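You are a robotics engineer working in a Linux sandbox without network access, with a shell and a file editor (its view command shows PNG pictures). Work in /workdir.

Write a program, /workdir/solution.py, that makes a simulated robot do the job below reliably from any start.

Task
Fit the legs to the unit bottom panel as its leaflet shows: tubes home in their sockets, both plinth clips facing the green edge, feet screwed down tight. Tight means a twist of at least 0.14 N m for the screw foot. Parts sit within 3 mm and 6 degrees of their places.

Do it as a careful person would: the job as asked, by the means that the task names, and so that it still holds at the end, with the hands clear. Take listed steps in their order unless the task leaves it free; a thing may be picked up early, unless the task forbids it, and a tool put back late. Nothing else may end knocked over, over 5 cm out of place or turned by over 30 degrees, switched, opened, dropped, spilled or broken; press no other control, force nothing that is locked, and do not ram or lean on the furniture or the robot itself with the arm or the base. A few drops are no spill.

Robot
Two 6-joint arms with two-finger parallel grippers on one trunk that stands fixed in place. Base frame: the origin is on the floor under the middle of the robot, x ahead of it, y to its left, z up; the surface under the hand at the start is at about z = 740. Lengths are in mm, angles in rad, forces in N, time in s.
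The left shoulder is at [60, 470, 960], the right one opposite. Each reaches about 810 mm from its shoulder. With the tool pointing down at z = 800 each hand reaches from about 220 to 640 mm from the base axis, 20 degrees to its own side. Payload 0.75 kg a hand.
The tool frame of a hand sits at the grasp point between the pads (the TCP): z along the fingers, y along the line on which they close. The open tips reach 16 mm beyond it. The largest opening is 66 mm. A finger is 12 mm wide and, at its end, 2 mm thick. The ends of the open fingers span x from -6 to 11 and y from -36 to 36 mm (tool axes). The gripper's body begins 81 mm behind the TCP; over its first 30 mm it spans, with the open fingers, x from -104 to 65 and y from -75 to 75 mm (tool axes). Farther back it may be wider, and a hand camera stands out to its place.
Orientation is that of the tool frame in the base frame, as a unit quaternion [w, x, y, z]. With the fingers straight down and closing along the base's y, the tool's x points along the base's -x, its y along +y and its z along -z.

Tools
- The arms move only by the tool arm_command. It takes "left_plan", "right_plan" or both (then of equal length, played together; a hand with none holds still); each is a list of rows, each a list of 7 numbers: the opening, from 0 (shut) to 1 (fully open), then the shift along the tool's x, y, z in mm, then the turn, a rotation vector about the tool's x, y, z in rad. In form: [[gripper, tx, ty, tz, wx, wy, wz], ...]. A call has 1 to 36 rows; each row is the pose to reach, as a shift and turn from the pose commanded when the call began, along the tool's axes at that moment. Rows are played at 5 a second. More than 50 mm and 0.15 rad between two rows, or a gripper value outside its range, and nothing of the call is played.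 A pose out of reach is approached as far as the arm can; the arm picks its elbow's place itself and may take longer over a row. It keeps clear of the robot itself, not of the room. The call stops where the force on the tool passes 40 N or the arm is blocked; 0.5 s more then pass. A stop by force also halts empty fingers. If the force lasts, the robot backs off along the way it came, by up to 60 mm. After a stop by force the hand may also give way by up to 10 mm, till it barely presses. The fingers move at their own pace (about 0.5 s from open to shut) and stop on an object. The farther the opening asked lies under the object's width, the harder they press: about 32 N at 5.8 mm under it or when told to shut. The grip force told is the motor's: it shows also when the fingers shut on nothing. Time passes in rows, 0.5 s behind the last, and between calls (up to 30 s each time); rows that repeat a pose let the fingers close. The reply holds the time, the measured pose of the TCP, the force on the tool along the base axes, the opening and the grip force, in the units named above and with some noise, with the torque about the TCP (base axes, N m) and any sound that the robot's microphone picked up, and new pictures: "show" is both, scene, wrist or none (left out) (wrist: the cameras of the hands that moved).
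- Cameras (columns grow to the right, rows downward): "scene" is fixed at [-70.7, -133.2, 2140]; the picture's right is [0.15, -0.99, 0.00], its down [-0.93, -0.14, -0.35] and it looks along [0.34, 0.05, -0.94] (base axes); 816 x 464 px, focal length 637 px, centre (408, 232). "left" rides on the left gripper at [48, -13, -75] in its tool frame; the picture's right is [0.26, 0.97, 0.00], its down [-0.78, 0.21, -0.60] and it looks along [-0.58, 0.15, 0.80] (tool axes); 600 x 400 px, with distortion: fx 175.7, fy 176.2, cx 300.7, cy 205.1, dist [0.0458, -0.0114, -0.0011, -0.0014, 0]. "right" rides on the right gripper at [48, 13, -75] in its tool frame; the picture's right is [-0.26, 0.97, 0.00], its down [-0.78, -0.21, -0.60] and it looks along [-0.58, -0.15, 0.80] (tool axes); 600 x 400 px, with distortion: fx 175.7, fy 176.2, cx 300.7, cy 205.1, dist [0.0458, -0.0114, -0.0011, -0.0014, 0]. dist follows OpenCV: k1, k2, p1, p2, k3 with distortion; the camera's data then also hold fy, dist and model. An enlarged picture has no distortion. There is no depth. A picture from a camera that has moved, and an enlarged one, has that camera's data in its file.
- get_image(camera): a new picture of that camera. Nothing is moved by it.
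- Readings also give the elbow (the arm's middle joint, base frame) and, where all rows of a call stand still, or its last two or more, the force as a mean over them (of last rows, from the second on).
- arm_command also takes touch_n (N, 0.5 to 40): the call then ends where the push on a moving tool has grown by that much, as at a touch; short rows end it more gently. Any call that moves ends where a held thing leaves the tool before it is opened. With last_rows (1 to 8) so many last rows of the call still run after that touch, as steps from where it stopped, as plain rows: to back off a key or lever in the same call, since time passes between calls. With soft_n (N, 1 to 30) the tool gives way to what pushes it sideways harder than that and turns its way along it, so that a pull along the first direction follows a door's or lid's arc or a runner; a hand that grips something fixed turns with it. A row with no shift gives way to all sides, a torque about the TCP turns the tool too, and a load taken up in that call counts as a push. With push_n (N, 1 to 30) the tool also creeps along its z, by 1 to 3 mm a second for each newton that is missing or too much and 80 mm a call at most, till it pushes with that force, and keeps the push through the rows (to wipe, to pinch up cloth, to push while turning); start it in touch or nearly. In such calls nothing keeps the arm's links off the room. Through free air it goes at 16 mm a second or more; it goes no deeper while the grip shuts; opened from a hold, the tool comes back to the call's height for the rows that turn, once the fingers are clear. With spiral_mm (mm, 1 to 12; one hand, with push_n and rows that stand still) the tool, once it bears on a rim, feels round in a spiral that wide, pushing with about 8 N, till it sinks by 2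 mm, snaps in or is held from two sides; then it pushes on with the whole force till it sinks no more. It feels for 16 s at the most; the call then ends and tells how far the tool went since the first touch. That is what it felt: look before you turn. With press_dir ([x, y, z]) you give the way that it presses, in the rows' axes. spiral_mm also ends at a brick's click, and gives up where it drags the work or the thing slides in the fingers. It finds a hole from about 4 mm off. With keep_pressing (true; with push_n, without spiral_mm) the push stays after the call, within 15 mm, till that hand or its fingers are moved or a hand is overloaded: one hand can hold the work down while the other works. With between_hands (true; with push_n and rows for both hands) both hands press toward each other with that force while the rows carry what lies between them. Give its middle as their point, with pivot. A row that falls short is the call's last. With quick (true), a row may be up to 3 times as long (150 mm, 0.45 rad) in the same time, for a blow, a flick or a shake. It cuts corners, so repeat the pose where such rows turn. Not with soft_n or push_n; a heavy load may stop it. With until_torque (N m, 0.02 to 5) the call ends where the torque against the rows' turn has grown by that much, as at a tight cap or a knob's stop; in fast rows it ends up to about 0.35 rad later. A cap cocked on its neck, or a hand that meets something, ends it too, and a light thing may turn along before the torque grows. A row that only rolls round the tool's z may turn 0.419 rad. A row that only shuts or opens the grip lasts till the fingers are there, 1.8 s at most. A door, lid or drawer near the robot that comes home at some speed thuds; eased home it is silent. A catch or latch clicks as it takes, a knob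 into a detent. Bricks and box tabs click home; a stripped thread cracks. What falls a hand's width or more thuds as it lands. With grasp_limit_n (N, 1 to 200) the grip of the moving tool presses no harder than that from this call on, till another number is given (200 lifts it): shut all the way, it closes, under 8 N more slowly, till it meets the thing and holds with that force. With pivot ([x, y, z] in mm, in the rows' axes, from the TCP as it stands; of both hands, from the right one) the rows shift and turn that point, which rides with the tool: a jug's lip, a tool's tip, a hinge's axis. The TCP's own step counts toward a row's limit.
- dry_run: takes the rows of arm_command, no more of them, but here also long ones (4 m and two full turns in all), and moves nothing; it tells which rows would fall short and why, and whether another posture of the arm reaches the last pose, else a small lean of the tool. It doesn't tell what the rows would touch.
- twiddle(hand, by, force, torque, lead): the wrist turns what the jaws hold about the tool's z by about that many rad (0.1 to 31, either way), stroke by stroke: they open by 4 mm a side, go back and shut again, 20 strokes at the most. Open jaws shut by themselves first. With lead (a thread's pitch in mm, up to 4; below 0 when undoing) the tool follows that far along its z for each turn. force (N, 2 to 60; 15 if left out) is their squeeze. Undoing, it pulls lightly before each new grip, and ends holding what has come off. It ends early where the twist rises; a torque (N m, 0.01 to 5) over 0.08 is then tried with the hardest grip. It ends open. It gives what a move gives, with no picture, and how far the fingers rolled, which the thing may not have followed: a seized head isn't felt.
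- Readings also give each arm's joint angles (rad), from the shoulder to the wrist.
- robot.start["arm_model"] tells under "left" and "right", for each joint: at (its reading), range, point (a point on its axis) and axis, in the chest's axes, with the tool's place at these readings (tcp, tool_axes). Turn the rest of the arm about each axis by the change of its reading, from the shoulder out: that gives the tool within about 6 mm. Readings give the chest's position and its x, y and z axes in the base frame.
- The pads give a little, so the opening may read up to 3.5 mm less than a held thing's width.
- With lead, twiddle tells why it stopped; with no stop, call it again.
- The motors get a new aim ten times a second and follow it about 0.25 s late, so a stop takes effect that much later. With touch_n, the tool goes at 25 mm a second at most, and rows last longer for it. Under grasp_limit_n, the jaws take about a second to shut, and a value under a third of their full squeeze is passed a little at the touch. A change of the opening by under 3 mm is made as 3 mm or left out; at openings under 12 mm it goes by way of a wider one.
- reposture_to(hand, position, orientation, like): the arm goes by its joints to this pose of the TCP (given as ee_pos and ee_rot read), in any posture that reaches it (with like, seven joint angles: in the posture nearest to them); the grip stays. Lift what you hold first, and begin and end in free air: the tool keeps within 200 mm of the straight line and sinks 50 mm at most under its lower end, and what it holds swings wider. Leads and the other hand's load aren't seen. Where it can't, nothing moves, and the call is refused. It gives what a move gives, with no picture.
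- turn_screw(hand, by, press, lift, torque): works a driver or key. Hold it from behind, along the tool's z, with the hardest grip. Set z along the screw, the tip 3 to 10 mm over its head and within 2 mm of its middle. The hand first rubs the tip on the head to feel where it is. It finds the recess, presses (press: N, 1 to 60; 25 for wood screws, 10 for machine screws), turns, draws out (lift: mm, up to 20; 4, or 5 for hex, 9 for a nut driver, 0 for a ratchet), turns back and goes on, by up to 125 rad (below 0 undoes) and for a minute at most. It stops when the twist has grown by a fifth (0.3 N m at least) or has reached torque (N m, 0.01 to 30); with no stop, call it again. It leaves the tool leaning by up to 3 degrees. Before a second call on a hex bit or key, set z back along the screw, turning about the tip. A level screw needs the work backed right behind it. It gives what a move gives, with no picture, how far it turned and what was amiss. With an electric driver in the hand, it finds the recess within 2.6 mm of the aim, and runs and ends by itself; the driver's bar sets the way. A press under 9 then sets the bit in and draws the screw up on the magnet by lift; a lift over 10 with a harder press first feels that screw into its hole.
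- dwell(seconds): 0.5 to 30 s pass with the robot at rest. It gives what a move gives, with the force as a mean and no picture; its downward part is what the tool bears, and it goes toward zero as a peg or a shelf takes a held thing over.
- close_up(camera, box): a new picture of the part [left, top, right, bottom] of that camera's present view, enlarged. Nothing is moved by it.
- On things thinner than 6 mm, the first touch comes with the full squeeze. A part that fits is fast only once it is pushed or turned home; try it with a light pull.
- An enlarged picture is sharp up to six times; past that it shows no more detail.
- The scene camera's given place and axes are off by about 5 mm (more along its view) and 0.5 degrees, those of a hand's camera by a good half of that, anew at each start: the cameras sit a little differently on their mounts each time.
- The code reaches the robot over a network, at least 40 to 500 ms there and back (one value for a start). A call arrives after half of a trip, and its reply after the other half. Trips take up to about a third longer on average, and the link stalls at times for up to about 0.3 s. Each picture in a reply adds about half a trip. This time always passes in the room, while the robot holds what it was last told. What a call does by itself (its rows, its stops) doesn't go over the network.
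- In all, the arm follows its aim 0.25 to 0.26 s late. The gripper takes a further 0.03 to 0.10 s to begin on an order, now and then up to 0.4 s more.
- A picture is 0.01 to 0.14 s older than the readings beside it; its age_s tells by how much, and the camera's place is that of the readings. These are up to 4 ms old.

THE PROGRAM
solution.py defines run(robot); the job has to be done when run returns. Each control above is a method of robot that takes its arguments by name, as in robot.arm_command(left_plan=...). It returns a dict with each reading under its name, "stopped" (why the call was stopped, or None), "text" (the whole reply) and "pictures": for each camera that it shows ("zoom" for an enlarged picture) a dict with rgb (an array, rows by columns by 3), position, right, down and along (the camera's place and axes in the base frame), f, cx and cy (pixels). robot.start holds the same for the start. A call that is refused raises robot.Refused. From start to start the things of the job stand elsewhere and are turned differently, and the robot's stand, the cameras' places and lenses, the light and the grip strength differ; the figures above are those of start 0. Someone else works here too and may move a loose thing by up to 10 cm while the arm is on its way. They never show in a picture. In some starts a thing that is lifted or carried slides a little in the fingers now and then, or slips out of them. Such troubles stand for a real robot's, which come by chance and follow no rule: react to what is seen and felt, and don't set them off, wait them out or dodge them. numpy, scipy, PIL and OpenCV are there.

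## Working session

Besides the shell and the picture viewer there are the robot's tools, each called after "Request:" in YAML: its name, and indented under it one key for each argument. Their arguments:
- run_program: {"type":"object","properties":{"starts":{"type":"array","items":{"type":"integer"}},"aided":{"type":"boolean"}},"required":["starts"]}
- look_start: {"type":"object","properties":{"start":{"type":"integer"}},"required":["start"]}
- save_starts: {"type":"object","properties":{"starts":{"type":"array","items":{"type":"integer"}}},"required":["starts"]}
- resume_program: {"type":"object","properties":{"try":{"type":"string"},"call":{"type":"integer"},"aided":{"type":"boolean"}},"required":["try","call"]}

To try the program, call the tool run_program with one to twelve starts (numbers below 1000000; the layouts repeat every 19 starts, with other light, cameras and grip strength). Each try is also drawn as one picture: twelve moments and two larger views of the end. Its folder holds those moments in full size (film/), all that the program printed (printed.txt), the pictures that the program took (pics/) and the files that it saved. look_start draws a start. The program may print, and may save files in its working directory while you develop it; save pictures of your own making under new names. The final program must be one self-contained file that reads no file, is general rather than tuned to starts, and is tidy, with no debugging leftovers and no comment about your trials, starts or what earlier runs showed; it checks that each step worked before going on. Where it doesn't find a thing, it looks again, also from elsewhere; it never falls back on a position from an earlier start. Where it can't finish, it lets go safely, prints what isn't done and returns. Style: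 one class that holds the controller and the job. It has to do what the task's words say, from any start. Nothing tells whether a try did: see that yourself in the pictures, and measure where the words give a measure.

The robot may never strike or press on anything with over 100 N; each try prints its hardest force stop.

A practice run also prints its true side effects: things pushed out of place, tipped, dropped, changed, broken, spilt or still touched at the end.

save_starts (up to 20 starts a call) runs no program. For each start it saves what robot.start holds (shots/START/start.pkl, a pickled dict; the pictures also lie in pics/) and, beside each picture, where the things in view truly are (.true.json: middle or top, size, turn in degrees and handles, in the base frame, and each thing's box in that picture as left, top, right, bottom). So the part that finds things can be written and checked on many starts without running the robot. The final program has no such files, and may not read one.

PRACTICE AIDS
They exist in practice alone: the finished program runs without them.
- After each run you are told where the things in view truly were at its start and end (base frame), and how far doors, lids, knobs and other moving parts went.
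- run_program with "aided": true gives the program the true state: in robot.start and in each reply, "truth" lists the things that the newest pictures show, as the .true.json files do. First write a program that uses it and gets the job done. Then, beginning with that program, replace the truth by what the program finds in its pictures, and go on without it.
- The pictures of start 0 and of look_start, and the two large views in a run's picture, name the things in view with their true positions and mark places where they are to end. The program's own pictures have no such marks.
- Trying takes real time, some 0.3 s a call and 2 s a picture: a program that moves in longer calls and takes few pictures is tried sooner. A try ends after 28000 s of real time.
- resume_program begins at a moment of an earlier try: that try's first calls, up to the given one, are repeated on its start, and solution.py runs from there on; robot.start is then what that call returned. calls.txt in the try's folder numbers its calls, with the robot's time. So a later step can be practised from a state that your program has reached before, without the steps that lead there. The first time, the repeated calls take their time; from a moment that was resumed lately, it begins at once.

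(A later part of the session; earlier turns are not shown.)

```bash
cd /workdir && cat src/10_geometry.py src/20_shapes.py src/30_vision.py
```

```text
"""Fits four legs to a unit's bottom panel: tubes into the sockets, clips onto the two tubes at the green edge,
then the feet, screwed down tight.

All things are found by fitting the edges of their shapes to the cameras' pictures. Lengths are in mm, angles in
rad, and a pose is a 4 x 4 matrix, in the base frame unless something else is said.
"""

from contextlib import suppress
from types import SimpleNamespace as Record

import cv2
import numpy as np
from scipy.spatial import ConvexHull
from scipy.spatial.transform import Rotation

DEG = np.pi / 180
UP = np.array([0.0, 0.0, 1.0])


# ---------------------------------------------------------------- geometry

def pose(R=np.eye(3), p=(0, 0, 0)):
    T = np.eye(4)
    T[:3, :3], T[:3, 3] = R, p
    return T


def inverse(T):
    return pose(T[:3, :3].T, -T[:3, :3].T @ T[:3, 3])


def rot(vector):
    return cv2.Rodrigues(np.asarray(vector, float))[0]


def rotvec(R):
    return Rotation.from_matrix(R).as_rotvec()


def shift(x=0.0, y=0.0, z=0.0):
    return pose(p=(x, y, z))


def upright(p, yaw=0.0):
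    return pose(rot(UP * yaw), p)


def step(twist):
    """The pose for a shift and a rotation vector."""
    return pose(rot(twist[3:]), twist[:3])


def twist_of(T):
    return np.r_[T[:3, 3], rotvec(T[:3, :3])]


def moved(T, points):
    return np.asarray(points, float) @ T[:3, :3].T + T[:3, 3]


def adjoint(T):
    """Carries small twists from the frame T into the frame that T is given in."""
    R = T[:3, :3]
    return np.block([[R, np.cross(T[:3, 3], R.T).T], [np.zeros((3, 3)), R]])


def unit(v):
    return v / np.maximum(np.linalg.norm(v, axis=-1, keepdims=True), 1e-9)


def wrap(angle, period=2 * np.pi):
    return (angle + period / 2) % period - period / 2


def bearing(v):
    return np.arctan2(v[1], v[0])


def flat(angle):
    return np.array([np.cos(angle), np.sin(angle), 0.0])


def gap(a, b):
    """Level distance between two points."""
    return float(np.hypot(a[0] - b[0], a[1] - b[1]))


def attitude(heading, lean):
    """Tool axes with the jaws level and the fingers leaning from straight down toward a heading."""
    return rot(UP * heading) @ rot([0, np.pi - lean, 0])


def orthonormal(M):
    u, _, vt = np.linalg.svd(np.asarray(M, float))
    return u @ vt


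def between(A, B, share):
    """The pose that share of the way from A to B."""
    turn = rotvec(A[:3, :3].T @ B[:3, :3])
    return pose(A[:3, :3] @ rot(turn * share), A[:3, 3] + (B[:3, 3] - A[:3, 3]) * share)


def apart(A, B):
    """Distance and angle between two poses."""
    d = twist_of(inverse(A) @ B)
    return np.linalg.norm(d[:3]), np.linalg.norm(d[3:])


# ---------------------------------------------------------------- shapes of the parts

def polygon(radius, corners, middle=(0, 0)):
    a = np.arange(corners) * 2 * np.pi / corners
    return np.c_[np.cos(a), np.sin(a)] * radius + middle


def rectangle(x0, x1, y0, y1):
    return np.array([[x0, y0], [x1, y0], [x1, y1], [x0, y1]], float)


def sides(outline):
    """Outward normals and offsets of a convex outline that runs anticlockwise."""
    d = np.roll(outline, -1, 0) - outline
    n = unit(np.c_[d[:, 1], -d[:, 0]])
    return n, (n * outline).sum(1)


def prism(outline, z0, z1, top, side, mark=None, radius=None, bevel=0.0):
    """A convex upright solid with the tones of faces that look up and sideways. mark is (outline, tone, depth)
    of a patch or a hole in its top. A round one may have a bevel round its top."""
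    n, offset = sides(outline)
    middle = np.r_[outline.mean(0), (z0 + z1) / 2]
    planes = [np.c_[n, 0 * offset, offset], [[0, 0, -1, -z0], [0, 0, 1, z1]]]
    rings = [(outline, z0), (outline, z1 - bevel)] + ([(mark[0], z1 - mark[2])] if mark else [])
    if bevel:
        planes.insert(0, np.c_[n, 1 + 0 * offset, offset + z1 - bevel])
        rings.append((outline - bevel * unit(outline - middle[:2]), z1))
    planes = np.vstack(planes)
    facing = np.vstack([np.c_[n, 0 * offset]] * (len(planes) // len(n)) + [[-UP, UP]])
    return Record(outline=outline, z0=z0, z1=z1, top=top, side=side, mark=mark, radius=radius, rings=rings,
                  normals=planes[:, :3], offsets=planes[:, 3], facing=facing, middle=middle,
                  bound=np.hypot(np.linalg.norm(outline - middle[:2], axis=1).max(), (z1 - z0) / 2))


def cylinder(radius, z0, z1, top, side, mark=None, middle=(0, 0), bevel=0.0):
    return prism(polygon(radius, 32, middle), z0, z1, top, side, mark, radius, bevel)


# A tone is what a face is expected to look like: (brightness, warmth of colour).
HOLE, BLACK, BLACK_TOP = (0.0, 0.0), (0.12, 0.0), (0.2, 0.0)
GREY, GREY_TOP = (0.27, 0.0), (0.52, 0.0)
WHITE, WHITE_TOP, GREEN = (0.66, 0.0), (1.0, 0.0), (0.4, 0.0)
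WOOD, TABLE = (0.55, 0.35), (0.5, 0.15)

TABLE_Z, BOARD_Z, PANEL_Z = 740.0, 749.0, 767.0
SOCKETS = np.array([[-75.0, 105.0], [-75.0, -105.0], [75.0, 105.0], [75.0, -105.0]])  # green edge first
COLLAR_TOP, SOCKET_FLOOR = 30.0, 8.0  # over the panel's face
THREAD_START, THREAD_END, PITCH = 90.0, 78.0, 3.0  # where a foot's stem ends, over the panel's face
TUBE_LENGTH, TUBE_RADIUS, HEX_LENGTH = 96.0, 17.0, 22.0
FOOT_HEIGHT, FOOT_RADIUS, STEM_LENGTH = 44.0, 26.1, 30.0
CLIP_HEIGHT, RING_HEIGHT, RING_RADIUS, PLATE_MIDDLE = 32.0, 19.0, 21.5, -32.6


def panel_shape(marked=True):
    """Origin in the middle of the top face, x away from the green edge."""
    solids = [prism(rectangle(-125, 125, -150, 150), -18, 0, WHITE_TOP, (0.55, 0.2),
                    (rectangle(-126, -117, -150, 150), GREEN, 0) if marked else None)]
    for x, y in SOCKETS:
        solids.append(prism(rectangle(x - 30, x + 30, y - 30, y + 30), 0, 8, BLACK_TOP, BLACK))
        solids.append(cylinder(23, 8, COLLAR_TOP, BLACK_TOP, BLACK, (polygon(17.5, 6, (x, y)), HOLE, 0), (x, y)))
    return solids


def tube_shape(with_hex=True):
    """Origin at the hexagonal end, with a corner of it along x."""
    end = (prism(polygon(17, 6), 1, HEX_LENGTH, BLACK, BLACK) if with_hex
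           else cylinder(15.8, 1, HEX_LENGTH, BLACK, BLACK))
    bore = (polygon(10.75, 32), HOLE, 1.5)
    return [end, cylinder(TUBE_RADIUS, HEX_LENGTH, TUBE_LENGTH, BLACK_TOP, BLACK, bore, bevel=0.4)]


def foot_shape():
    """Origin at the end of the stem."""
    return [cylinder(10, 2, STEM_LENGTH, GREY_TOP, BLACK),
            cylinder(FOOT_RADIUS, STEM_LENGTH, FOOT_HEIGHT, GREY_TOP, GREY, bevel=1.1)]


def clip_shape():
    """Origin under the middle of the ring, x from the plate toward the ring's mouth."""
    solids = [prism(rectangle(PLATE_MIDDLE - 1.8, PLATE_MIDDLE + 1.8, -25.6, 25.6), 0, CLIP_HEIGHT, WHITE_TOP, WHITE),
              prism(rectangle(PLATE_MIDDLE + 1.2, -19, -7.8, 7.8), 0, RING_HEIGHT, WHITE_TOP, WHITE)]
    inner = np.linspace(48, 312, 14)
    outer = np.r_[39, inner[1:-1], 321]
    for k in range(13):
        piece = [flat(inner[k] * DEG) * 17.5, flat(outer[k] * DEG) * RING_RADIUS,
                 flat(outer[k + 1] * DEG) * RING_RADIUS, flat(inner[k + 1] * DEG) * 17.5]
        solids.append(prism(np.array(piece)[:, :2], 0, RING_HEIGHT, WHITE_TOP, WHITE))
    return solids


def finger_shape(side):
    """A hull round one finger, with the origin in its pad."""
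    corners = np.array([[k * x, side * y, z] for k in (-1, 1) for x, y, z in
                        [(7.5, -0.5, 17), (7.5, 3, 17), (19, -0.5, -36), (19, 20, -32), (30, -0.5, -54),
                         (30, 27, -54), (30, -0.5, -85), (30, 27, -85)]])
    planes = np.unique(ConvexHull(corners).equations.round(5), axis=0)
    return [Record(normals=planes[:, :3], offsets=-planes[:, 3], facing=planes[:, :3], top=BLACK, side=BLACK, mark=None,
                   middle=np.array([0, side * 12, -40.0]), bound=62)]


FINGERS = {side: finger_shape(side) for side in (-1, 1)}
PANEL, PLAIN_PANEL, TUBE, ROUND_TUBE = panel_shape(), panel_shape(False), tube_shape(), tube_shape(False)
FOOT, CLIP = foot_shape(), clip_shape()
PANEL_FACE = [prism(rectangle(-108, 116, -141, 141), -1, 0, WHITE_TOP, WHITE)]
BOARD = [prism(rectangle(-150, 150, -420, 420), -9, 0, WOOD, WOOD),
         prism(rectangle(-48, 105, 190, 334), 0, 16, WOOD, WOOD),
         prism(rectangle(-91, 70, -345, -195), 0, 28, WOOD, WOOD)]
LEAFLET_LEAN = 28.7 * DEG
LEAFLET = [prism(rectangle(-1, 1, -208, 208), 0, 302, WHITE, WHITE)]
SURROUNDINGS = [prism(rectangle(-500, 1500, -1500, 1500), 0, TABLE_Z, TABLE, TABLE),
                prism(rectangle(-500, 180, -600, 600), 0, 810, BLACK, BLACK),
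                *(cylinder(115, 0, 1020, BLACK, BLACK, middle=(60, y)) for y in (-470, 470))]


def cast(things, eye, rays):
    """Distance, tone and number of the first of the (shape, pose) things that each ray meets."""
    depth = np.full(len(rays), np.inf)
    tone = np.tile(WOOD, (len(rays), 1))
    owner = np.full(len(rays), -1)
    for number, (shape, T) in enumerate(things):
        origin, d = moved(inverse(T), eye), rays @ T[:3, :3]
        for s in shape:
            to = s.middle - origin
            along = d @ to
            near = np.flatnonzero((to @ to - along ** 2 < s.bound ** 2) & (along > -s.bound))
            if not len(near):
                continue
            slope = d[near] @ s.normals.T
            t = (s.offsets - s.normals @ origin) / np.where(np.abs(slope) < 1e-9, 1e-9, slope)
            entering = np.where(slope <= -1e-9, t, -np.inf)
            first, face = entering.max(1), entering.argmax(1)
            hit = (first < np.where(slope > -1e-9, t, np.inf).min(1)) & (first > 0) & (first < depth[near])
            k, on_top = near[hit], face[hit] == len(s.normals) - 1
            depth[k], owner[k] = first[hit], number
            tone[k] = s.side + np.outer((s.facing @ T[2, :3]).clip(0, 1)[face[hit]], np.subtract(s.top, s.side))
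            if s.mark is not None:
                n, offset = sides(s.mark[0])
                spot = (origin + d[k] * (depth[k] + s.mark[2] / np.maximum(-d[k, 2], 0.05))[:, None])[:, :2]
                tone[k[on_top & (spot @ n.T < offset).all(1)]] = s.mark[1]
    return depth, tone, owner


def edge_points(shape, eye, spacing):
    """Points and directions along all creases, marks and contours of a shape seen from eye."""
    lines = []
    for s in shape:
        for outline, z in s.rings:
            a = np.c_[outline, np.full(len(outline), z)]
            lines.append(np.stack([a, np.roll(a, -1, 0)], 1))
        posts = s.outline
        if s.radius:
            to = eye[:2] - s.middle[:2]
            half = np.arccos(min(1.0, s.radius / max(np.linalg.norm(to), 1e-6)))
            posts = np.array([s.middle[:2] + s.radius * flat(bearing(to) + k * half)[:2] for k in (-1, 1)])
        lines.append(np.stack([np.c_[posts, np.full(len(posts), z)] for z in (s.z0, s.z1)], 1))
    lines = np.concatenate(lines)
    d = lines[:, 1] - lines[:, 0]
    count = np.maximum(1, np.round(np.linalg.norm(d, axis=1) / spacing)).astype(int)
    k = np.repeat(np.arange(len(lines)), count)
    share = (np.arange(len(k)) - np.repeat(np.cumsum(count) - count, count) + 0.5) / count[k]
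    return lines[k, 0] + d[k] * share[:, None], unit(d[k])


# ---------------------------------------------------------------- pictures

def make_view(picture):
    """A picture with its lens, its pose, and its brightness, warmth and greenness as channels."""
    rgb = picture["rgb"].astype(np.float32) / 255
    light = cv2.GaussianBlur(rgb.mean(2), (0, 0), 0.6)
    r, g, b = cv2.split(cv2.GaussianBlur(rgb, (0, 0), 0.9))
    warmth, greenness = (r - b) / (r + b + 0.25), (2 * g - r - b) / (r + b + 0.25)
    told = pose(orthonormal(np.array([picture[k] for k in ("right", "down", "along")]).T), picture["position"])
    return Record(rgb=rgb, tones=np.dstack([light, warmth, greenness]), told=told, T=told,
                  f=np.array([picture["f"], picture.get("fy", picture["f"])]),
                  centre=np.array([picture["cx"], picture["cy"]]), size=np.array(rgb.shape[1::-1]),
                  dist=np.array(picture["dist"]) if "dist" in picture else None, screens=[])


def project(view, points):
    """Pixels of points given in the base frame."""
    p = (points - view.T[:3, 3]) @ view.T[:3, :3]
    xy = p[..., :2] / np.maximum(p[..., 2:], 1e-2)
    if view.dist is not None:
        k1, k2, p1, p2, k3 = view.dist
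        x, y = xy[..., 0], xy[..., 1]
        r2 = np.minimum(x * x + y * y, 4.6)
        gain = 1 + r2 * (k1 + r2 * (k2 + r2 * k3))
        xy = np.stack([x * gain + 2 * p1 * x * y + p2 * (r2 + 2 * x * x),
                       y * gain + 2 * p2 * x * y + p1 * (r2 + 2 * y * y)], -1)
    return xy * view.f + view.centre - 0.5


def in_picture(view, pixels, margin=3):
    return ((pixels > margin) & (pixels < view.size - 1 - margin)).all(-1)


def sample(image, pixels):
    """The image's values at pixels, an array of shape (rows, columns, 2)."""
    pixels = np.clip(pixels, -1e4, 1e4).astype(np.float32)
    return cv2.remap(image, pixels, None, cv2.INTER_LINEAR, borderMode=cv2.BORDER_REPLICATE)


def visible_edges(view, shape, T, others=(), spacing=3.0, margin=3):
    """The edges of a shape that show in a view: points (own frame), the directions across them
    and the step in tone that is expected along those directions."""
    eye = view.T[:3, 3]
    local, along = edge_points(shape, moved(inverse(T), eye), spacing)
    points, along = moved(T, local), along @ T[:3, :3].T
    across = np.cross(along, unit(points - eye))
    keep = in_picture(view, project(view, points), margin) & (np.linalg.norm(across, axis=1) > 0.25)
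    local, points, along, across = local[keep], points[keep], along[keep], unit(across[keep])
    count = len(points)
    rays = unit(np.vstack([points + 0.4 * across, points - 0.4 * across]) - eye)
    depth, tone, owner = cast([(shape, T), *others], eye, rays)
    distance = np.linalg.norm(points - eye, axis=1)
    nearer = np.where(depth[:count] < depth[count:], owner[:count], owner[count:])
    change = tone[:count] - tone[count:]
    outline = (owner[:count] != owner[count:]) & (nearer == 0)
    keep = ((owner[:count] == 0) | (owner[count:] == 0)) & ((np.abs(change).sum(1) > 0.05) | outline)
    keep &= np.abs(np.minimum(depth[:count], depth[count:]) - distance) < 6
    keep &= cast(view.screens, eye, rays[:count])[0] > distance
    R = T[:3, :3]
    return Record(points=local[keep], along=along[keep] @ R, across=across[keep] @ R, change=change[keep])


def edge_frames(view, edges, T):
    """Pixels of the edge points, and the normals to the edges there."""
    points = moved(T, edges.points)
    pixels = project(view, points)
    along = unit(project(view, points + 0.2 * edges.along @ T[:3, :3].T) - pixels)
    normal = np.c_[-along[:, 1], along[:, 0]]
    side = ((project(view, points + 0.2 * edges.across @ T[:3, :3].T) - pixels) * normal).sum(1)
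    return pixels, normal * np.where(side < 0, -1, 1)[:, None]


def match_edges(view, edges, T, reach):
    """For each edge point the best step of tone within reach pixels: where it is, the normal, its strength."""
    pixels, normal = edge_frames(view, edges, T)
    offsets = np.arange(-reach - 1.5, reach + 1.6, 0.5)
    line = pixels[:, None] + normal[:, None] * offsets[:, None]
    along = np.c_[-normal[:, 1], normal[:, 0]][:, None]
    profile = sum(sample(view.tones, line + k * along) for k in (-1.5, 0, 1.5)) / 3
    slope = profile[:, 4:] - profile[:, :-4]
    response = np.maximum((slope[..., :2] * unit(edges.change)[:, None]).sum(2), 0.55 * np.linalg.norm(slope, axis=2))
    offsets = offsets[2:-2]
    peak = (response[:, 1:-1] >= response[:, :-2]) & (response[:, 1:-1] > response[:, 2:])
    strength = response[:, 1:-1] / (0.15 + np.minimum(profile[:, 5:-1, 0], profile[:, 1:-5, 0]))
    merit = np.where(peak, np.tanh(strength / 0.5) * (1 - 0.5 * (offsets[1:-1] / reach) ** 2), 0)
    best, rows = merit.argmax(1), np.arange(len(pixels))
    a, b, c = (response[rows, best + k] for k in range(3))
    found = offsets[best + 1] + 0.25 * np.clip((c - a) / np.maximum(2 * b - a - c, 1e-6), -1, 1)
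    strength = np.where(merit[rows, best] > 0, strength[rows, best], 0)
    return pixels + normal * found[:, None], normal, strength


def unseen(T):
    return Record(T=T, information=np.zeros((6, 6)), seen=0, share=0.0, presence=0.0)


def fit(views, shape, T, prior, others=(), reach=(8, 4, 2), spacing=3.0, start=None):
    """Fits a shape's edges to pictures. T is the expected pose and prior the covariance (or the six
    deviations) of a twist in its frame. Gives the pose, the pictures' information about such a twist,
    the number of edge points in view, the share of them that was found, and that share if faint and
    loosely matching edges count too."""
    prior = np.asarray(prior, float)
    stiffness = np.linalg.inv(np.diag(prior ** 2) if prior.ndim == 1 else prior)
    now = T if start is None else start
    sharpest = max(view.f[0] for view in views)
    for pixels in reach:
        sets = []
        for view in views:
            edges = visible_edges(view, shape, now, others, spacing)
            if len(edges.points):
                own = max(2.0, round(pixels * view.f[0] / sharpest))
                sets.append((view, edges, own, *match_edges(view, edges, now, own)))
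        if not sets:
            return unseen(T)
        for narrowing in (1.0, 0.6, 0.4, 0.3):
            information, pull, seen, found, hinted = np.zeros((6, 6)), np.zeros(6), 0.0, 0.0, 0.0
            for view, edges, own, target, normal, strength in sets:
                at = project(view, moved(now, edges.points))
                miss = ((target - at) * normal).sum(1)
                J = np.stack([((project(view, moved(now @ step(d), edges.points)) - at) * normal).sum(1) / d.sum()
                              for d in np.diag([0.02] * 3 + [2e-4] * 3)], 1)
                width = max(0.7, own * narrowing)
                trust = np.clip(np.linalg.norm(edges.change, axis=1) / 0.25, 0.4, 1)
                weight = trust * np.clip(strength / 0.15, 0, 1) ** 2 / (1 + (miss / width) ** 2) ** 2
                weight /= (0.8 + 0.2 * own) ** 2
                information += J.T @ (J * weight[:, None])
                pull += J.T @ (weight * miss)
                seen += trust.sum()
                found += trust @ ((strength > 0.06) & (np.abs(miss) < 1.5))
                hinted += trust @ ((strength > 0.04) & (np.abs(miss) < np.clip(view.f[0] / 300, 1.5, 2.5)))
            now = now @ step(np.linalg.solve(information + stiffness, pull - stiffness @ twist_of(inverse(T) @ now)))
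    return Record(T=now, information=information, seen=seen, share=found / seen, presence=hinted / seen)


def evidence(found):
    """How many more edge points a fit has found than chance would give."""
    return (found.share - 0.35) * found.seen


def agreement(view, edges, poses, blur):
    """How well the edges agree with a picture at each of many poses, from 0 to 1; blur in pixels."""
    if not len(edges.points):
        return np.zeros(len(poses))
    tones = cv2.GaussianBlur(view.tones, (0, 0), blur)
    poses = np.asarray(poses)
    R, p = poses[:, :3, :3].transpose(0, 2, 1), poses[:, None, :3, 3]
    points = edges.points @ R + p
    pixels = project(view, points)
    normal = unit(project(view, points + 0.2 * edges.across @ R) - pixels) * (1 + blur)
    a, b = sample(tones, pixels + normal), sample(tones, pixels - normal)
    strength = ((a - b)[..., :2] * unit(edges.change)).sum(2) / (0.15 + np.minimum(a[..., 0], b[..., 0]))
    trust = np.minimum(1, np.linalg.norm(edges.change, axis=1) / 0.25)
    return (np.tanh(strength / 0.5) * in_picture(view, pixels)) @ trust / trust.sum()


def locate(views, shape, T, prior, others=(), spacing=2.0):
    """Like fit, with the first view searched beforehand, coarse to fine, where the pose is unsure by some pixels."""
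    view, edges = views[0], visible_edges(views[0], shape, T, others, 3 * spacing)
    if len(edges.points) < 8:
        return unseen(T)
    twists = np.random.default_rng(0).standard_normal((3, 800, 6)) @ np.linalg.cholesky(prior).T
    pixels = np.array([project(view, moved(T @ step(twist), edges.points)) for twist in [np.zeros(6), *twists[0, :30]]])
    unsure, leaders = np.median(np.linalg.norm(pixels - pixels[0], axis=2)), T[None]
    for draws, scale in zip(twists, (1.3, 0.5, 0.2)):
        if unsure * scale > 2:
            guesses = np.resize(leaders, (len(draws), 4, 4)) @ [step(scale * twist) for twist in draws]
            leaders = guesses[np.argsort(-agreement(view, edges, guesses, min(unsure * scale / 4, 6)))[:20]]
    best = max((fit(views[:1], shape, T, prior, others, (8, 4, 2) if unsure > 6 else (4, 2), 1.5 * spacing, start)
                for start in [T, *leaders[:3 * (len(leaders) > 1)]]), key=evidence)
    return fit(views, shape, T, prior, others, (9, 5, 3), spacing, best.T) if len(views) > 1 else best
```

```bash
cd /workdir && cat src/35_search.py src/40_arm.py src/45_plan.py
```

```text
def pixel_owners(view, things, stride=4):
    """For a coarse grid of pixels, the number of the thing that is seen there: -1 for none, -2 for a finger."""
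    u, v = np.meshgrid(*(np.arange(0, n, stride) + stride / 2 for n in view.size))
    lens = np.array([[view.f[0], 0, view.centre[0]], [0, view.f[1], view.centre[1]], [0, 0, 1]])
    xy = cv2.undistortPoints(np.c_[u.ravel(), v.ravel()][:, None], lens, view.dist)[:, 0]
    rays = unit(np.c_[xy, np.ones(len(xy))]) @ view.T[:3, :3].T
    owner = cast(things + view.screens, view.T[:3, 3], rays)[2]
    return np.where(owner >= len(things), -2, owner).reshape(u.shape)


def full_size(view, coarse):
    return cv2.resize(coarse.astype(np.float32), tuple(int(n) for n in view.size))


def values_at(view, image, free, poses, points):
    """An image's values at points of a thing in many poses, and whether each of them is in plain sight."""
    world = points @ poses[:, :3, :3].transpose(0, 2, 1) + poses[:, None, :3, 3]
    pixels = project(view, world)
    both = np.dstack([image, free]).astype(np.float32)
    values = np.concatenate([sample(both, pixels[k:k + 30000]) for k in range(0, len(poses), 30000)])
    return values[..., 0], (values[..., 1] > 0.9) & in_picture(view, pixels)


def grid_about(T, spans, strides):
    """Poses round T, shifted in x and y and turned about z."""
    ranges = [np.arange(-(n // d), n // d + 1) * d for n, d in zip(spans, strides)]
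    x, y, yaw = (a.ravel() for a in np.meshgrid(*ranges))
    poses = np.tile(np.eye(4), (len(x), 1, 1))
    poses[:, :3, :3] = Rotation.from_rotvec(np.outer(yaw * DEG, UP)).as_matrix()
    poses[:, 0, 3], poses[:, 1, 3] = x, y
    return T @ poses


def border_pairs(outline, z, width, spacing):
    """Pairs of points just inside and just outside a level outline."""
    return np.array([[[*(a + (b - a) * s - k * width * n), z] for k in (1, -1)]
                     for a, b, n in zip(outline, np.roll(outline, -1, 0), sides(outline)[0])
                     for count in [max(1, round(np.linalg.norm(b - a) / spacing))]
                     for s in (np.arange(count) + 0.5) / count])


def best_match(views, images, poses, pairs):
    """The pose at which the images are most often higher at the first point of a pair than at the second,
    and the number of pairs that speak for it."""
    score = np.zeros(len(poses))
    for view, image in zip(views, images):
        free = full_size(view, pixel_owners(view, []) == -1)
        values, seen = values_at(view, image, free, poses, pairs.reshape(-1, 3))
        score += (np.tanh(values[:, ::2] - values[:, 1::2]) * seen[:, ::2] * seen[:, 1::2]).sum(1)
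    return poses[score.argmax()], score.max()


def log_colours(view, blur):
    """Brightness, blueness and redness as logarithms, so that their steps do not depend on the exposure."""
    r, g, b = np.log(cv2.GaussianBlur(view.rgb, (0, 0), blur) + 0.04).transpose(2, 0, 1)
    return (r + g + b) / 3, b - (r + g) / 2, r - g


def guess_panel(view):
    """Where four dark sockets on a white sheet are likeliest, and how likely, from 0 to 1."""
    pairs = np.vstack([border_pairs(rectangle(x - 29, x + 29, y - 29, y + 29), 6, 11, 60)[:, ::-1] for x, y in SOCKETS])
    image = [log_colours(view, 1.5)[0] / 1.2]
    T = best_match([view], image, grid_about(shift(450, 0, PANEL_Z), (220, 300, 90), (12, 12, 6)), pairs)[0]
    pairs = np.vstack([border_pairs(rectangle(x - 30, x + 30, y - 30, y + 30), 6, 6, 20)[:, ::-1] for x, y in SOCKETS])
    T, score = best_match([view], image, grid_about(T, (18, 18, 9), (3, 3, 1.5)), pairs)
    return T, score / len(pairs)


def green_edge_lead(view, panel):
    """How much greener the edge at the panel's -x is than the one at its +x, summed over what is in sight."""
    free, lead = full_size(view, pixel_owners(view, []) == -1), 0.0
    pairs = np.array([[x, y, 0] for y in range(-60, 61, 10) for x in (-100, -121)], float)
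    for sign in (1, -1):
        values, seen = values_at(view, log_colours(view, 0.7)[2], free, panel[None], pairs * [sign, 1, 1])
        lead += sign * ((values[0, ::2] - values[0, 1::2] - 0.08) * seen[0, ::2] * seen[0, 1::2]).sum()
    return lead


def find_board(views, near):
    """The reddish board on the green table, with its two racks."""
    colours = [log_colours(view, 1.0) for view in views]
    reds, T = [c[2] / 0.12 for c in colours], shift(*near[:2], BOARD_Z)
    for spans, strides, width in (((120, 120, 20), (12, 12, 2), 12), ((12, 12, 2), (2, 2, 0.5), 4)):
        T = best_match(views, reds, grid_about(T, spans, strides), border_pairs(BOARD[0].outline, -4, width, 60))[0]
    racks = np.vstack([border_pairs(rack.outline, rack.z1, 5, 40) for rack in BOARD[1:]])
    return best_match(views, [c[0] / 0.3 for c in colours], np.array([T, T @ upright([0, 0, 0], np.pi)]), racks)[0]


def find_leaflet(views, board):
    """The white sheet that leans back behind the board."""
    images, T = [log_colours(view, 1.0)[0] / 0.4 for view in views], shift(board[0, 3] + 230, board[1, 3], TABLE_Z)
    for spans, strides, width in (((84, 240, 27), (12, 16, 3), 12), ((15, 15, 3), (3, 3, 0.75), 4)):
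        pairs = border_pairs(rectangle(0, 302, -210, 210), 0, width, 50) @ rot([0, 90 * DEG - LEAFLET_LEAN, 0])
        T = best_match(views, images, grid_about(T, spans, strides), pairs)[0]
    return T @ pose(rot([0, LEAFLET_LEAN, 0]))


def search_images(view, known, panel, cue):
    """Brightness and warmth, each with the pixels that no known thing hides, and where small spots stand out
    by a cue: the weights of brightness and blueness, and the greatest width in pixels. On the panel's white face,
    dark spots count too."""
    free = cv2.erode(full_size(view, pixel_owners(view, known) == -1), np.ones((3, 3)))
    light, blue, _ = log_colours(view, 1.2)

    def standing_out(lightness, blueness, width):
        image = np.where(free > 0.9, lightness * light + blueness * blue, 9).astype(np.float32)
        return cv2.morphologyEx(image, cv2.MORPH_TOPHAT, np.ones((width, width))).clip(0, 1) * (free > 0.9)
    on_face = full_size(view, pixel_owners(view, [(PANEL_FACE, panel)]) == 0)
    spots = np.maximum(standing_out(*cue), standing_out(-1.0, 0.0, 45) * on_face)
    return Record(tones=np.dstack([light, -1.6 * blue, free]), free=free, spots=cv2.GaussianBlur(spots, (0, 0), 6))


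def support(view, tones, shape, poses):
    """For each of many like poses, how much of a shape's edges a picture bears out, and how much it shows."""
    T = poses[len(poses) // 2]
    edges = visible_edges(Record(**{**vars(view), "screens": []}), shape, T, (), 7.0, -150)
    if len(edges.points) < 5:
        return np.zeros((2, len(poses)))
    pixels = project(view, edges.points @ poses[:, :3, :3].transpose(0, 2, 1) + poses[:, None, :3, 3])
    normal = 2 * edge_frames(view, edges, T)[1]
    a, b = sample(tones, pixels + normal), sample(tones, pixels - normal)
    seen = (np.minimum(a[..., 2], b[..., 2]) > 0.9) & in_picture(view, pixels)
    trust = np.minimum(1, np.linalg.norm(edges.change, axis=1) / 0.25)
    agreed = np.tanh(((a - b)[..., :2] * unit(edges.change)).sum(2) / 0.25)
    return np.array([agreed * seen, seen]) @ trust / trust.sum()


def nearness(view, points):
    """A weight for what a view tells about points, which falls with the size of its pixels there."""
    return np.minimum(1, 2.1 * view.f[0] / np.linalg.norm(points - view.T[:3, 3], axis=-1)) ** 3


def sweep(views, images, shape, spots, turns):
    """The best score and pose of a shape at each spot of a square grid, over some turns and all views."""
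    side = round(len(spots) ** 0.5)
    best, poses = np.zeros(len(spots)), np.tile(np.eye(4), (len(spots), 1, 1))
    for turn in turns:
        tried = np.tile(turn, (len(spots), 1, 1))
        tried[:, :3, 3] += spots
        total, weight = 0.0, 0.5
        for view, image in zip(views, images):
            agreed, seen = nearness(view, spots.mean(0)) * support(view, image.tones, shape, tried)
            total = total + (agreed + cv2.dilate(agreed.reshape(side, side), np.ones((3, 3))).ravel()) / 2
            weight = weight + seen
        better = total / weight > best
        best[better], poses[better] = (total / weight)[better], tried[better]
    return best, poses


def level_doubt(kind, T, mm, yaw, height=1.5, tilt=0.02):
    """The covariance, in its own frame, of a part that may be shifted and turned on what it lies on."""
    return carried_doubt(kind, inverse(T) @ shift(*moved(T, kind.middle)), [mm, mm, height, tilt, tilt, yaw])


def carried_doubt(kind, frame, deviations):
    """The covariance of a part's pose from deviations in another frame. A round part is not let spin."""
    A = adjoint(frame) * deviations
    A[5] *= len(kind.spins) == 1
    return A @ A.T + 1e-8 * np.eye(6)

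# ---------------------------------------------------------------- an arm's kinematics

MOVING_JOINTS = [0, 1, 3, 4, 5, 6]
DROOP = np.array([0, 0.002, 0.0024, 0.02, 0.01, 0])  # rad for each N m of the arm's weight
FRICTION = np.array([0.0055, 0.013, 0.0095, 0.004, 0.005, 0.006])  # half of each joint's dead band, rad
JOINT_SETS = (np.arange(1, 64)[:, None] >> np.arange(6)) & 1


def make_arm(start, name):
    """An arm's lengths and limits. Its angles are counted as the right arm counts them."""
    model = start["arm_model"][name]
    points = np.array(model["point"])[MOVING_JOINTS]
    sign = np.where([1, 0, 0, 1, 0, 1], np.sign(model["axis"][0][2]), 1.0)
    at = np.array(model["at"])[MOVING_JOINTS] * sign
    upper = points[2] - points[1]
    arm = Record(name=name, sign=sign, shoulder=points[1] + start["chest position"],
                 upper=np.linalg.norm(upper), bend=np.arctan2(upper @ flat(at[0]), upper[2]) - at[1],
                 fore=np.linalg.norm(points[4] - points[2]), hand=np.linalg.norm(model["tcp"] - points[4]),
                 limits=np.sort(np.array(model["range"])[MOVING_JOINTS] * sign[:, None], 1), q=at)
    arm.mount = inverse(chain(arm, at)[0]) @ make_view(start["pictures"][name]).told
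    return arm


def chain(arm, q):
    """The tool's pose at these angles, and a point on each joint's axis with that axis."""
    R1 = rot(UP * q[0])
    elbow = arm.shoulder + arm.upper * R1 @ [np.sin(q[1] + arm.bend), 0, np.cos(q[1] + arm.bend)]
    R4 = R1 @ rot([0, q[1] + q[2], 0]) @ rot(UP * q[3])
    wrist = elbow + arm.fore * R4[:, 2]
    R6 = R4 @ rot([0, q[4], 0]) @ rot(UP * q[5])
    return (pose(R6, wrist + arm.hand * R6[:, 2]), np.array([arm.shoulder, arm.shoulder, elbow, wrist, wrist, wrist]),
            np.array([UP, R1[:, 1], R1[:, 1], R4[:, 2], R4[:, 1], R6[:, 2]]))


def jacobian(arm, q, point):
    _, points, axes = chain(arm, q)
    return np.vstack([np.cross(axes, point - points).T, axes.T])


def angles_for(arm, T):
    """Joint angles for one or many tool poses, and the reach that is left over (mm)."""
    R = T[..., :3, :3]
    w = T[..., :3, 3] - arm.hand * R[..., 2] - arm.shoulder
    q1, span = np.arctan2(w[..., 1], w[..., 0]), np.linalg.norm(w, axis=-1)
    d = np.clip(span, 20, arm.upper + arm.fore - 0.01)
    rise = np.arctan2(np.hypot(w[..., 0], w[..., 1]), w[..., 2])
    upper = rise - np.arccos((arm.upper ** 2 + d ** 2 - arm.fore ** 2) / (2 * arm.upper * d))
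    fore = rise + np.arccos((arm.fore ** 2 + d ** 2 - arm.upper ** 2) / (2 * arm.fore * d))
    c, s, cf, sf = np.cos(q1), np.sin(q1), np.cos(fore), np.sin(fore)
    rows = np.stack([np.stack([c * cf, s * cf, -sf], -1), np.stack([-s, c, 0 * c], -1),
                     np.stack([c * sf, s * sf, cf], -1)], -2)
    W = rows @ R
    q = [q1, upper - arm.bend, fore - upper + arm.bend, np.arctan2(W[..., 1, 2], W[..., 0, 2]),
         np.arccos(np.clip(W[..., 2, 2], -1, 1)), np.arctan2(W[..., 2, 1], -W[..., 2, 0])]
    return np.stack(q, -1), arm.upper + arm.fore - span


def weight_torques(arm, q):
    """Roughly what the arm's own weight asks of each joint, in N m."""
    T, points, axes = chain(arm, q)
    masses = [(1.2, (points[1] + points[2]) / 2, 2), (1.2, (points[2] + points[4]) / 2, 3),
              (0.9, (points[4] + T[:3, 3]) / 2, 5)]
    return sum(kg * (np.cross(at - points, -0.0098 * UP) * axes).sum(1) * (np.arange(6) < carried)
               for kg, at, carried in masses)



# ---------------------------------------------------------------- room for the hand, and ways to hold a part

def bulk(shape, T=np.eye(4)):
    """The solids of a shape at a pose, as boxes and cylinders to keep clear of."""
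    blocks = []
    for s in shape:
        low, high = np.r_[s.outline.min(0), s.z0], np.r_[s.outline.max(0), s.z1]
        blocks.append(Record(T=T @ shift(*(low + high) / 2), half=(high - low) / 2, radius=s.radius or 0.0))
    return blocks


def distances(block, points):
    """How far points are from a block; below 0 inside it."""
    d = np.abs((points - block.T[:3, 3]) @ block.T[:3, :3]) - block.half
    return outside(outside(d[..., 0] + block.radius, d[..., 1] + block.radius) - block.radius, d[..., 2])


def outside(a, b):
    return np.hypot(np.maximum(a, 0), np.maximum(b, 0)) + np.minimum(np.maximum(a, b), 0)


def spaced(a, b, spacing):
    return np.linspace(a, b, int(np.ceil(np.max(np.abs(np.subtract(b, a))) / spacing)) + 1)


def loft(sections, spacing):
    """Points on the skin of a body that is given by its sections (z, x0, x1, y0, y1)."""
    levels = [sections[0]] + [s for a, b in zip(sections, sections[1:]) for s in spaced(a, b, spacing)[1:]]
    return np.array([[x, y, z] for k, (z, x0, x1, y0, y1) in enumerate(levels)
                     for x in spaced(x0, x1, spacing) for y in spaced(y0, y1, spacing)
                     if k == 0 or x in (x0, x1) or y in (y0, y1)])


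def patch_of(points, needs, side=0):
    """Points that need so much room; those of a finger move to their side with the opening."""
    middle = (points.min(0) + points.max(0)) / 2
    return Record(points=points, needs=needs, side=side, middle=middle,
                  size=(np.linalg.norm(points - middle, axis=1) + needs).max())


def hand_skin(spacing, growth):
    """The fingers, rail, camera, bracket and wrist. The room needed grows with the distance from the tips."""
    finger = loft([(16, -6, 6, 0, 3), (0, -10, 10, 0, 8), (-34, -19, 19, 0, 20), (-54, -30, 30, 0, 27)], spacing / 2)
    body = [(-81, -111, -30, 30, 75), (-62, -100, 35, 65, 36), (-95, -140, -104, -50, 35), (-135, -230, -40, 40, 40)]
    return ([patch_of(finger * [1, side, 1], 1.5 + growth * (16 - finger[:, 2]), side) for side in (-1, 1)]
            + [patch_of(loft([(z, x0, x1, -y, y) for z in (z0, z1)], spacing), 9.0) for z0, z1, x0, x1, y in body])


HAND = hand_skin(24.0, 0.07)


def room_left(skin, poses, blocks, opening=66.0):
    """For each pose and block, by how much the skin keeps clearer of it than it needs to (30 mm at most)."""
    room = np.full((len(poses), len(blocks)), 30.0)
    for patch in skin:
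        origins = poses[:, :3, 3] + poses[:, :3, 1] * np.reshape(opening, (-1, 1)) * patch.side / 2
        middles = poses[:, :3, :3] @ patch.middle + origins
        for k, block in enumerate(blocks):
            near = np.flatnonzero(distances(block, middles) < patch.size + room[:, k])
            if len(near):
                points = patch.points @ poses[near, :3, :3].transpose(0, 2, 1) + origins[near, None]
                room[near, k] = np.minimum(room[near, k], (distances(block, points) - patch.needs).min(1))
    return room


def strain(arm, poses, leeway):
    """A cost for how awkward each tool pose is for the arm; infinite where it is out of the question."""
    q, reach = angles_for(arm, poses)
    spare = np.minimum(q - arm.offsets - arm.limits[:, 0], arm.limits[:, 1] - q + arm.offsets).min(-1) / DEG
    lean, bend = np.arccos(np.clip(-poses[..., 2, 2], -1, 1)) / DEG, q[..., 4] / DEG
    excess = np.max([15 - reach, 2 * (6 - spare), 16 - bend, np.abs(q[..., 3]) / DEG - 125, lean - 62], 0)
    cost = (4 * np.exp(-np.maximum(reach - 15, 0) / 20) + 4 * np.exp((16 - bend) / 10)
            + 3 * np.exp(-np.maximum(spare, 0) / 10) + 3 * (lean / 45) ** 2 + 0.15 * (q[..., 3] ** 2 + q[..., 5] ** 2))
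    return np.where(excess < leeway, cost + 8 * np.exp(np.minimum(excess, leeway) / 3), np.inf)


def pose_costs(arm, poses, opening, blocks, rise, leeway=0.0):
    """The costs of tool poses with level jaws that are come to from so far straight above. The limits that
    hold for planning may be overstepped by a leeway, in mm and degrees."""
    every, opening = poses.reshape(-1, 4, 4), np.broadcast_to(opening, poses.shape[:-2]).ravel()
    cost = np.full(len(every), np.inf)
    down = np.flatnonzero((every[:, 2, 2] < -0.37) & (np.abs(every[:, 2, 1]) < 0.3))
    cost[down] = np.maximum(strain(arm, every[down], leeway), strain(arm, shift(z=rise) @ every[down], leeway))
    left = np.flatnonzero(np.isfinite(cost))
    if len(left):
        room = room_left(HAND, every[left], blocks, opening[left])
        crowding = (4 * np.exp(-room / 5) + 8 * np.maximum(-room, 0)).sum(1)
        cost[left] += np.where(room.min(1) > -2.5 - leeway, crowding, np.inf)
    return cost.reshape(poses.shape[:-2])


def hold(at, heading, lean, depth, width, risk=0.0):
    """A grasp (the tool's pose in the part's frame) with the pads' middle so far short of a point."""
    return Record(T=shift(*at) @ pose(attitude(heading * DEG, lean * DEG)) @ shift(z=-depth), lean=lean * DEG,
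                  width=width, risk=risk)


def resting(corners, tilt, azimuth, period, rarity):
    """A way to lie, tipped toward an azimuth: the pose on z = 0 with the middle over the origin, the turns about
    the upright that look different, and how much better than usual such a match has to be."""
    R = rot([0, tilt * DEG, 0]) @ rot(-UP * azimuth * DEG)
    middle = R @ (corners.min(0) + corners.max(0)) / 2
    return Record(T=pose(R, [-middle[0], -middle[1], -(corners @ R[2]).min()]), rarity=rarity,
                  yaws=np.arange(0, period, 15) * DEG)


def make_kind(hull, spins, rests, holds, **facts):
    """A kind of part. It looks alike at so many spins about its axis and may lie in the given rests, of which
    the first ones are preferred for putting it down. Holds that would touch it elsewhere are left out."""
    grasps, skin = np.array([h.T for h in holds]), hand_skin(6.0, 0.0)
    room = [room_left(skin, grasps, bulk(hull), [h.width + play for h in holds]).min(1) for play in (5, LEAST_PLAY)]
    holds = [h for h, free in zip(holds, np.min(room, 0) > 0) if free]
    corners = np.array([[*xy, z] for s in hull for xy in s.outline[::len(s.outline) // 8 or 1]
                        for z in spaced(s.z0, s.z1, 30)])
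    return Record(hull=hull, corners=corners, middle=(corners.min(0) + corners.max(0)) / 2, holds=holds,
                  grasps=np.array([h.T for h in holds]), openings=np.array([h.width + LEAST_PLAY for h in holds]),
                  spins=np.array([upright([0, 0, 0], k * 2 * np.pi / spins) for k in range(spins)]),
                  rests=[resting(corners, *rest) for rest in rests], **facts)


FULL_OPENING = 66.0
LEAST_PLAY = 10.0  # by how much the jaws open wider than a part, in tight places
LEANS = [0, *(k * a for a in (10, 20, 30, 40, 50, 60, 75, 90, 105, 120, 130, 140) for k in (1, -1))]

# A part is fitted by a stroke down to a seat over the panel's face. It is searched for by a cue (see
# search_images) at the heights of its probes, and matched at so many candidate spots.
TUBES = make_kind(
    name="tube", count=4, outline=ROUND_TUBE, hull=[cylinder(TUBE_RADIUS, 0, TUBE_LENGTH, BLACK, BLACK)], spins=24,
    seat=SOCKET_FLOOR, stroke=22.0, cue=(-1.0, 0.0, 45), probes=(20, 60), candidates=15,
    rests=[(0, 0, 1, 0.0), (90, 0, 180, 0.06)],
    holds=[hold((0, 0, z), 0, lean, 6, 34.0 if z > HEX_LENGTH else 32.0)
           for lean in LEANS for z in ((74, 48) if abs(lean) < 70 else (48, 28, 12))])
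CLIPS = make_kind(
    name="clip", count=2, outline=CLIP, hull=CLIP[:2] + [cylinder(RING_RADIUS, 0, RING_HEIGHT, WHITE, WHITE)], spins=1,
    seat=COLLAR_TOP, stroke=74.0, cue=(1.0, 1.5, 11), probes=(16, 36), candidates=7,
    rests=[(0, 0, 360, 0.0), (90, 180, 360, 0.03), (166, 0, 360, 0.05), (90, 83, 360, 0.05), (90, -83, 360, 0.05),
           (90, 0, 360, 0.07)],
    holds=[hold((0, 0, 13), side + heading, lean, 8, 43.0) for side in (0, 180) for heading in (0, -12, 12, -24, 24)
           for lean in LEANS[:13]]
    + [hold((0, 0, 7), side, lean, 8, 43.0) for side in (0, 180) for lean in LEANS[13:] + [165, -165]]
    + [hold((PLATE_MIDDLE, 0, 16), side * 180, (1 - 2 * side) * lean, 8, 51.2, 14.0) for side in (0, 1)
       for lean in (45, 90, 135)]
    + [hold((PLATE_MIDDLE, -20 * side * np.clip(1.5 * np.sin(lean * DEG), -1, 1),
             16 + 12 * np.clip(1.5 * np.cos(lean * DEG), -1, 1)), side * 90, lean, 10, 3.6,
            1.0 if abs(lean) < 15 else 14.0)
       for side in (1, -1) for lean in LEANS])
FEET = make_kind(
    name="foot", count=4, outline=FOOT, hull=[cylinder(10, 0, STEM_LENGTH, BLACK, BLACK), FOOT[1]], spins=24,
    seat=THREAD_START, stroke=14.0, cue=(0.0, 4.0, 55), probes=(20, 42), candidates=13,
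    rests=[(0, 0, 1, 0.0), (84, 0, 360, 0.07), (180, 0, 1, 0.05), (61, 0, 360, 0.05)],
    holds=[hold((0, 0, z), 0, lean, 8, 52.0) for lean in LEANS for z in ((39, 42) if abs(lean) < 70 else (37,))]
    + [hold((0, 0, 11), 0, k * lean, 6, 20.0) for lean in (120, 127, 134, 141, 150) for k in (1, -1)])
KINDS = (TUBES, FEET, CLIPS)

# Places of a hand for looking about: x, y (toward its own side) and z from the panel's middle, heading and lean.
OUTLOOKS = [(-70, 230, 200, 0, 0), (70, 300, 220, 0, 5), (0, 300, 240, -90, 0), (20, 100, 185, -45, 15)]
MORE_OUTLOOKS = [(-110, 60, 220, -90, 0), (-90, 400, 240, 0, 0), (60, 440, 240, -90, 0), (110, 170, 200, -20, 15)]
LOOK_DISTANCE = 85.0  # behind a grasp
SAFE_HEIGHT = 865.0  # over any loose part
CERTAIN_MATCH, UPRIGHT_MATCH, SURE_MATCH, FAIR_MATCH = 0.74, 0.62, 0.57, 0.45  # scores of a search
PRESENT, ABSENT = 0.54, 0.38  # shares of a part's edges that a picture bears out
SLIDE = np.array([2.5, 2.0, 2.5, 0.025, 0.07, 0.03])  # how a part may have moved in the fingers, in the tool frame
MOVE_COST = 14.0  # of putting a part down and taking it anew
TURNING_GRIP, SLOW_TURN = 47.0, 70 * DEG
RISING_TWIST, TIGHT_TWIST, SLIPPING_TWIST = 0.25, 0.4, 0.55  # N m
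ATTEMPTS = 10  # at each step
```

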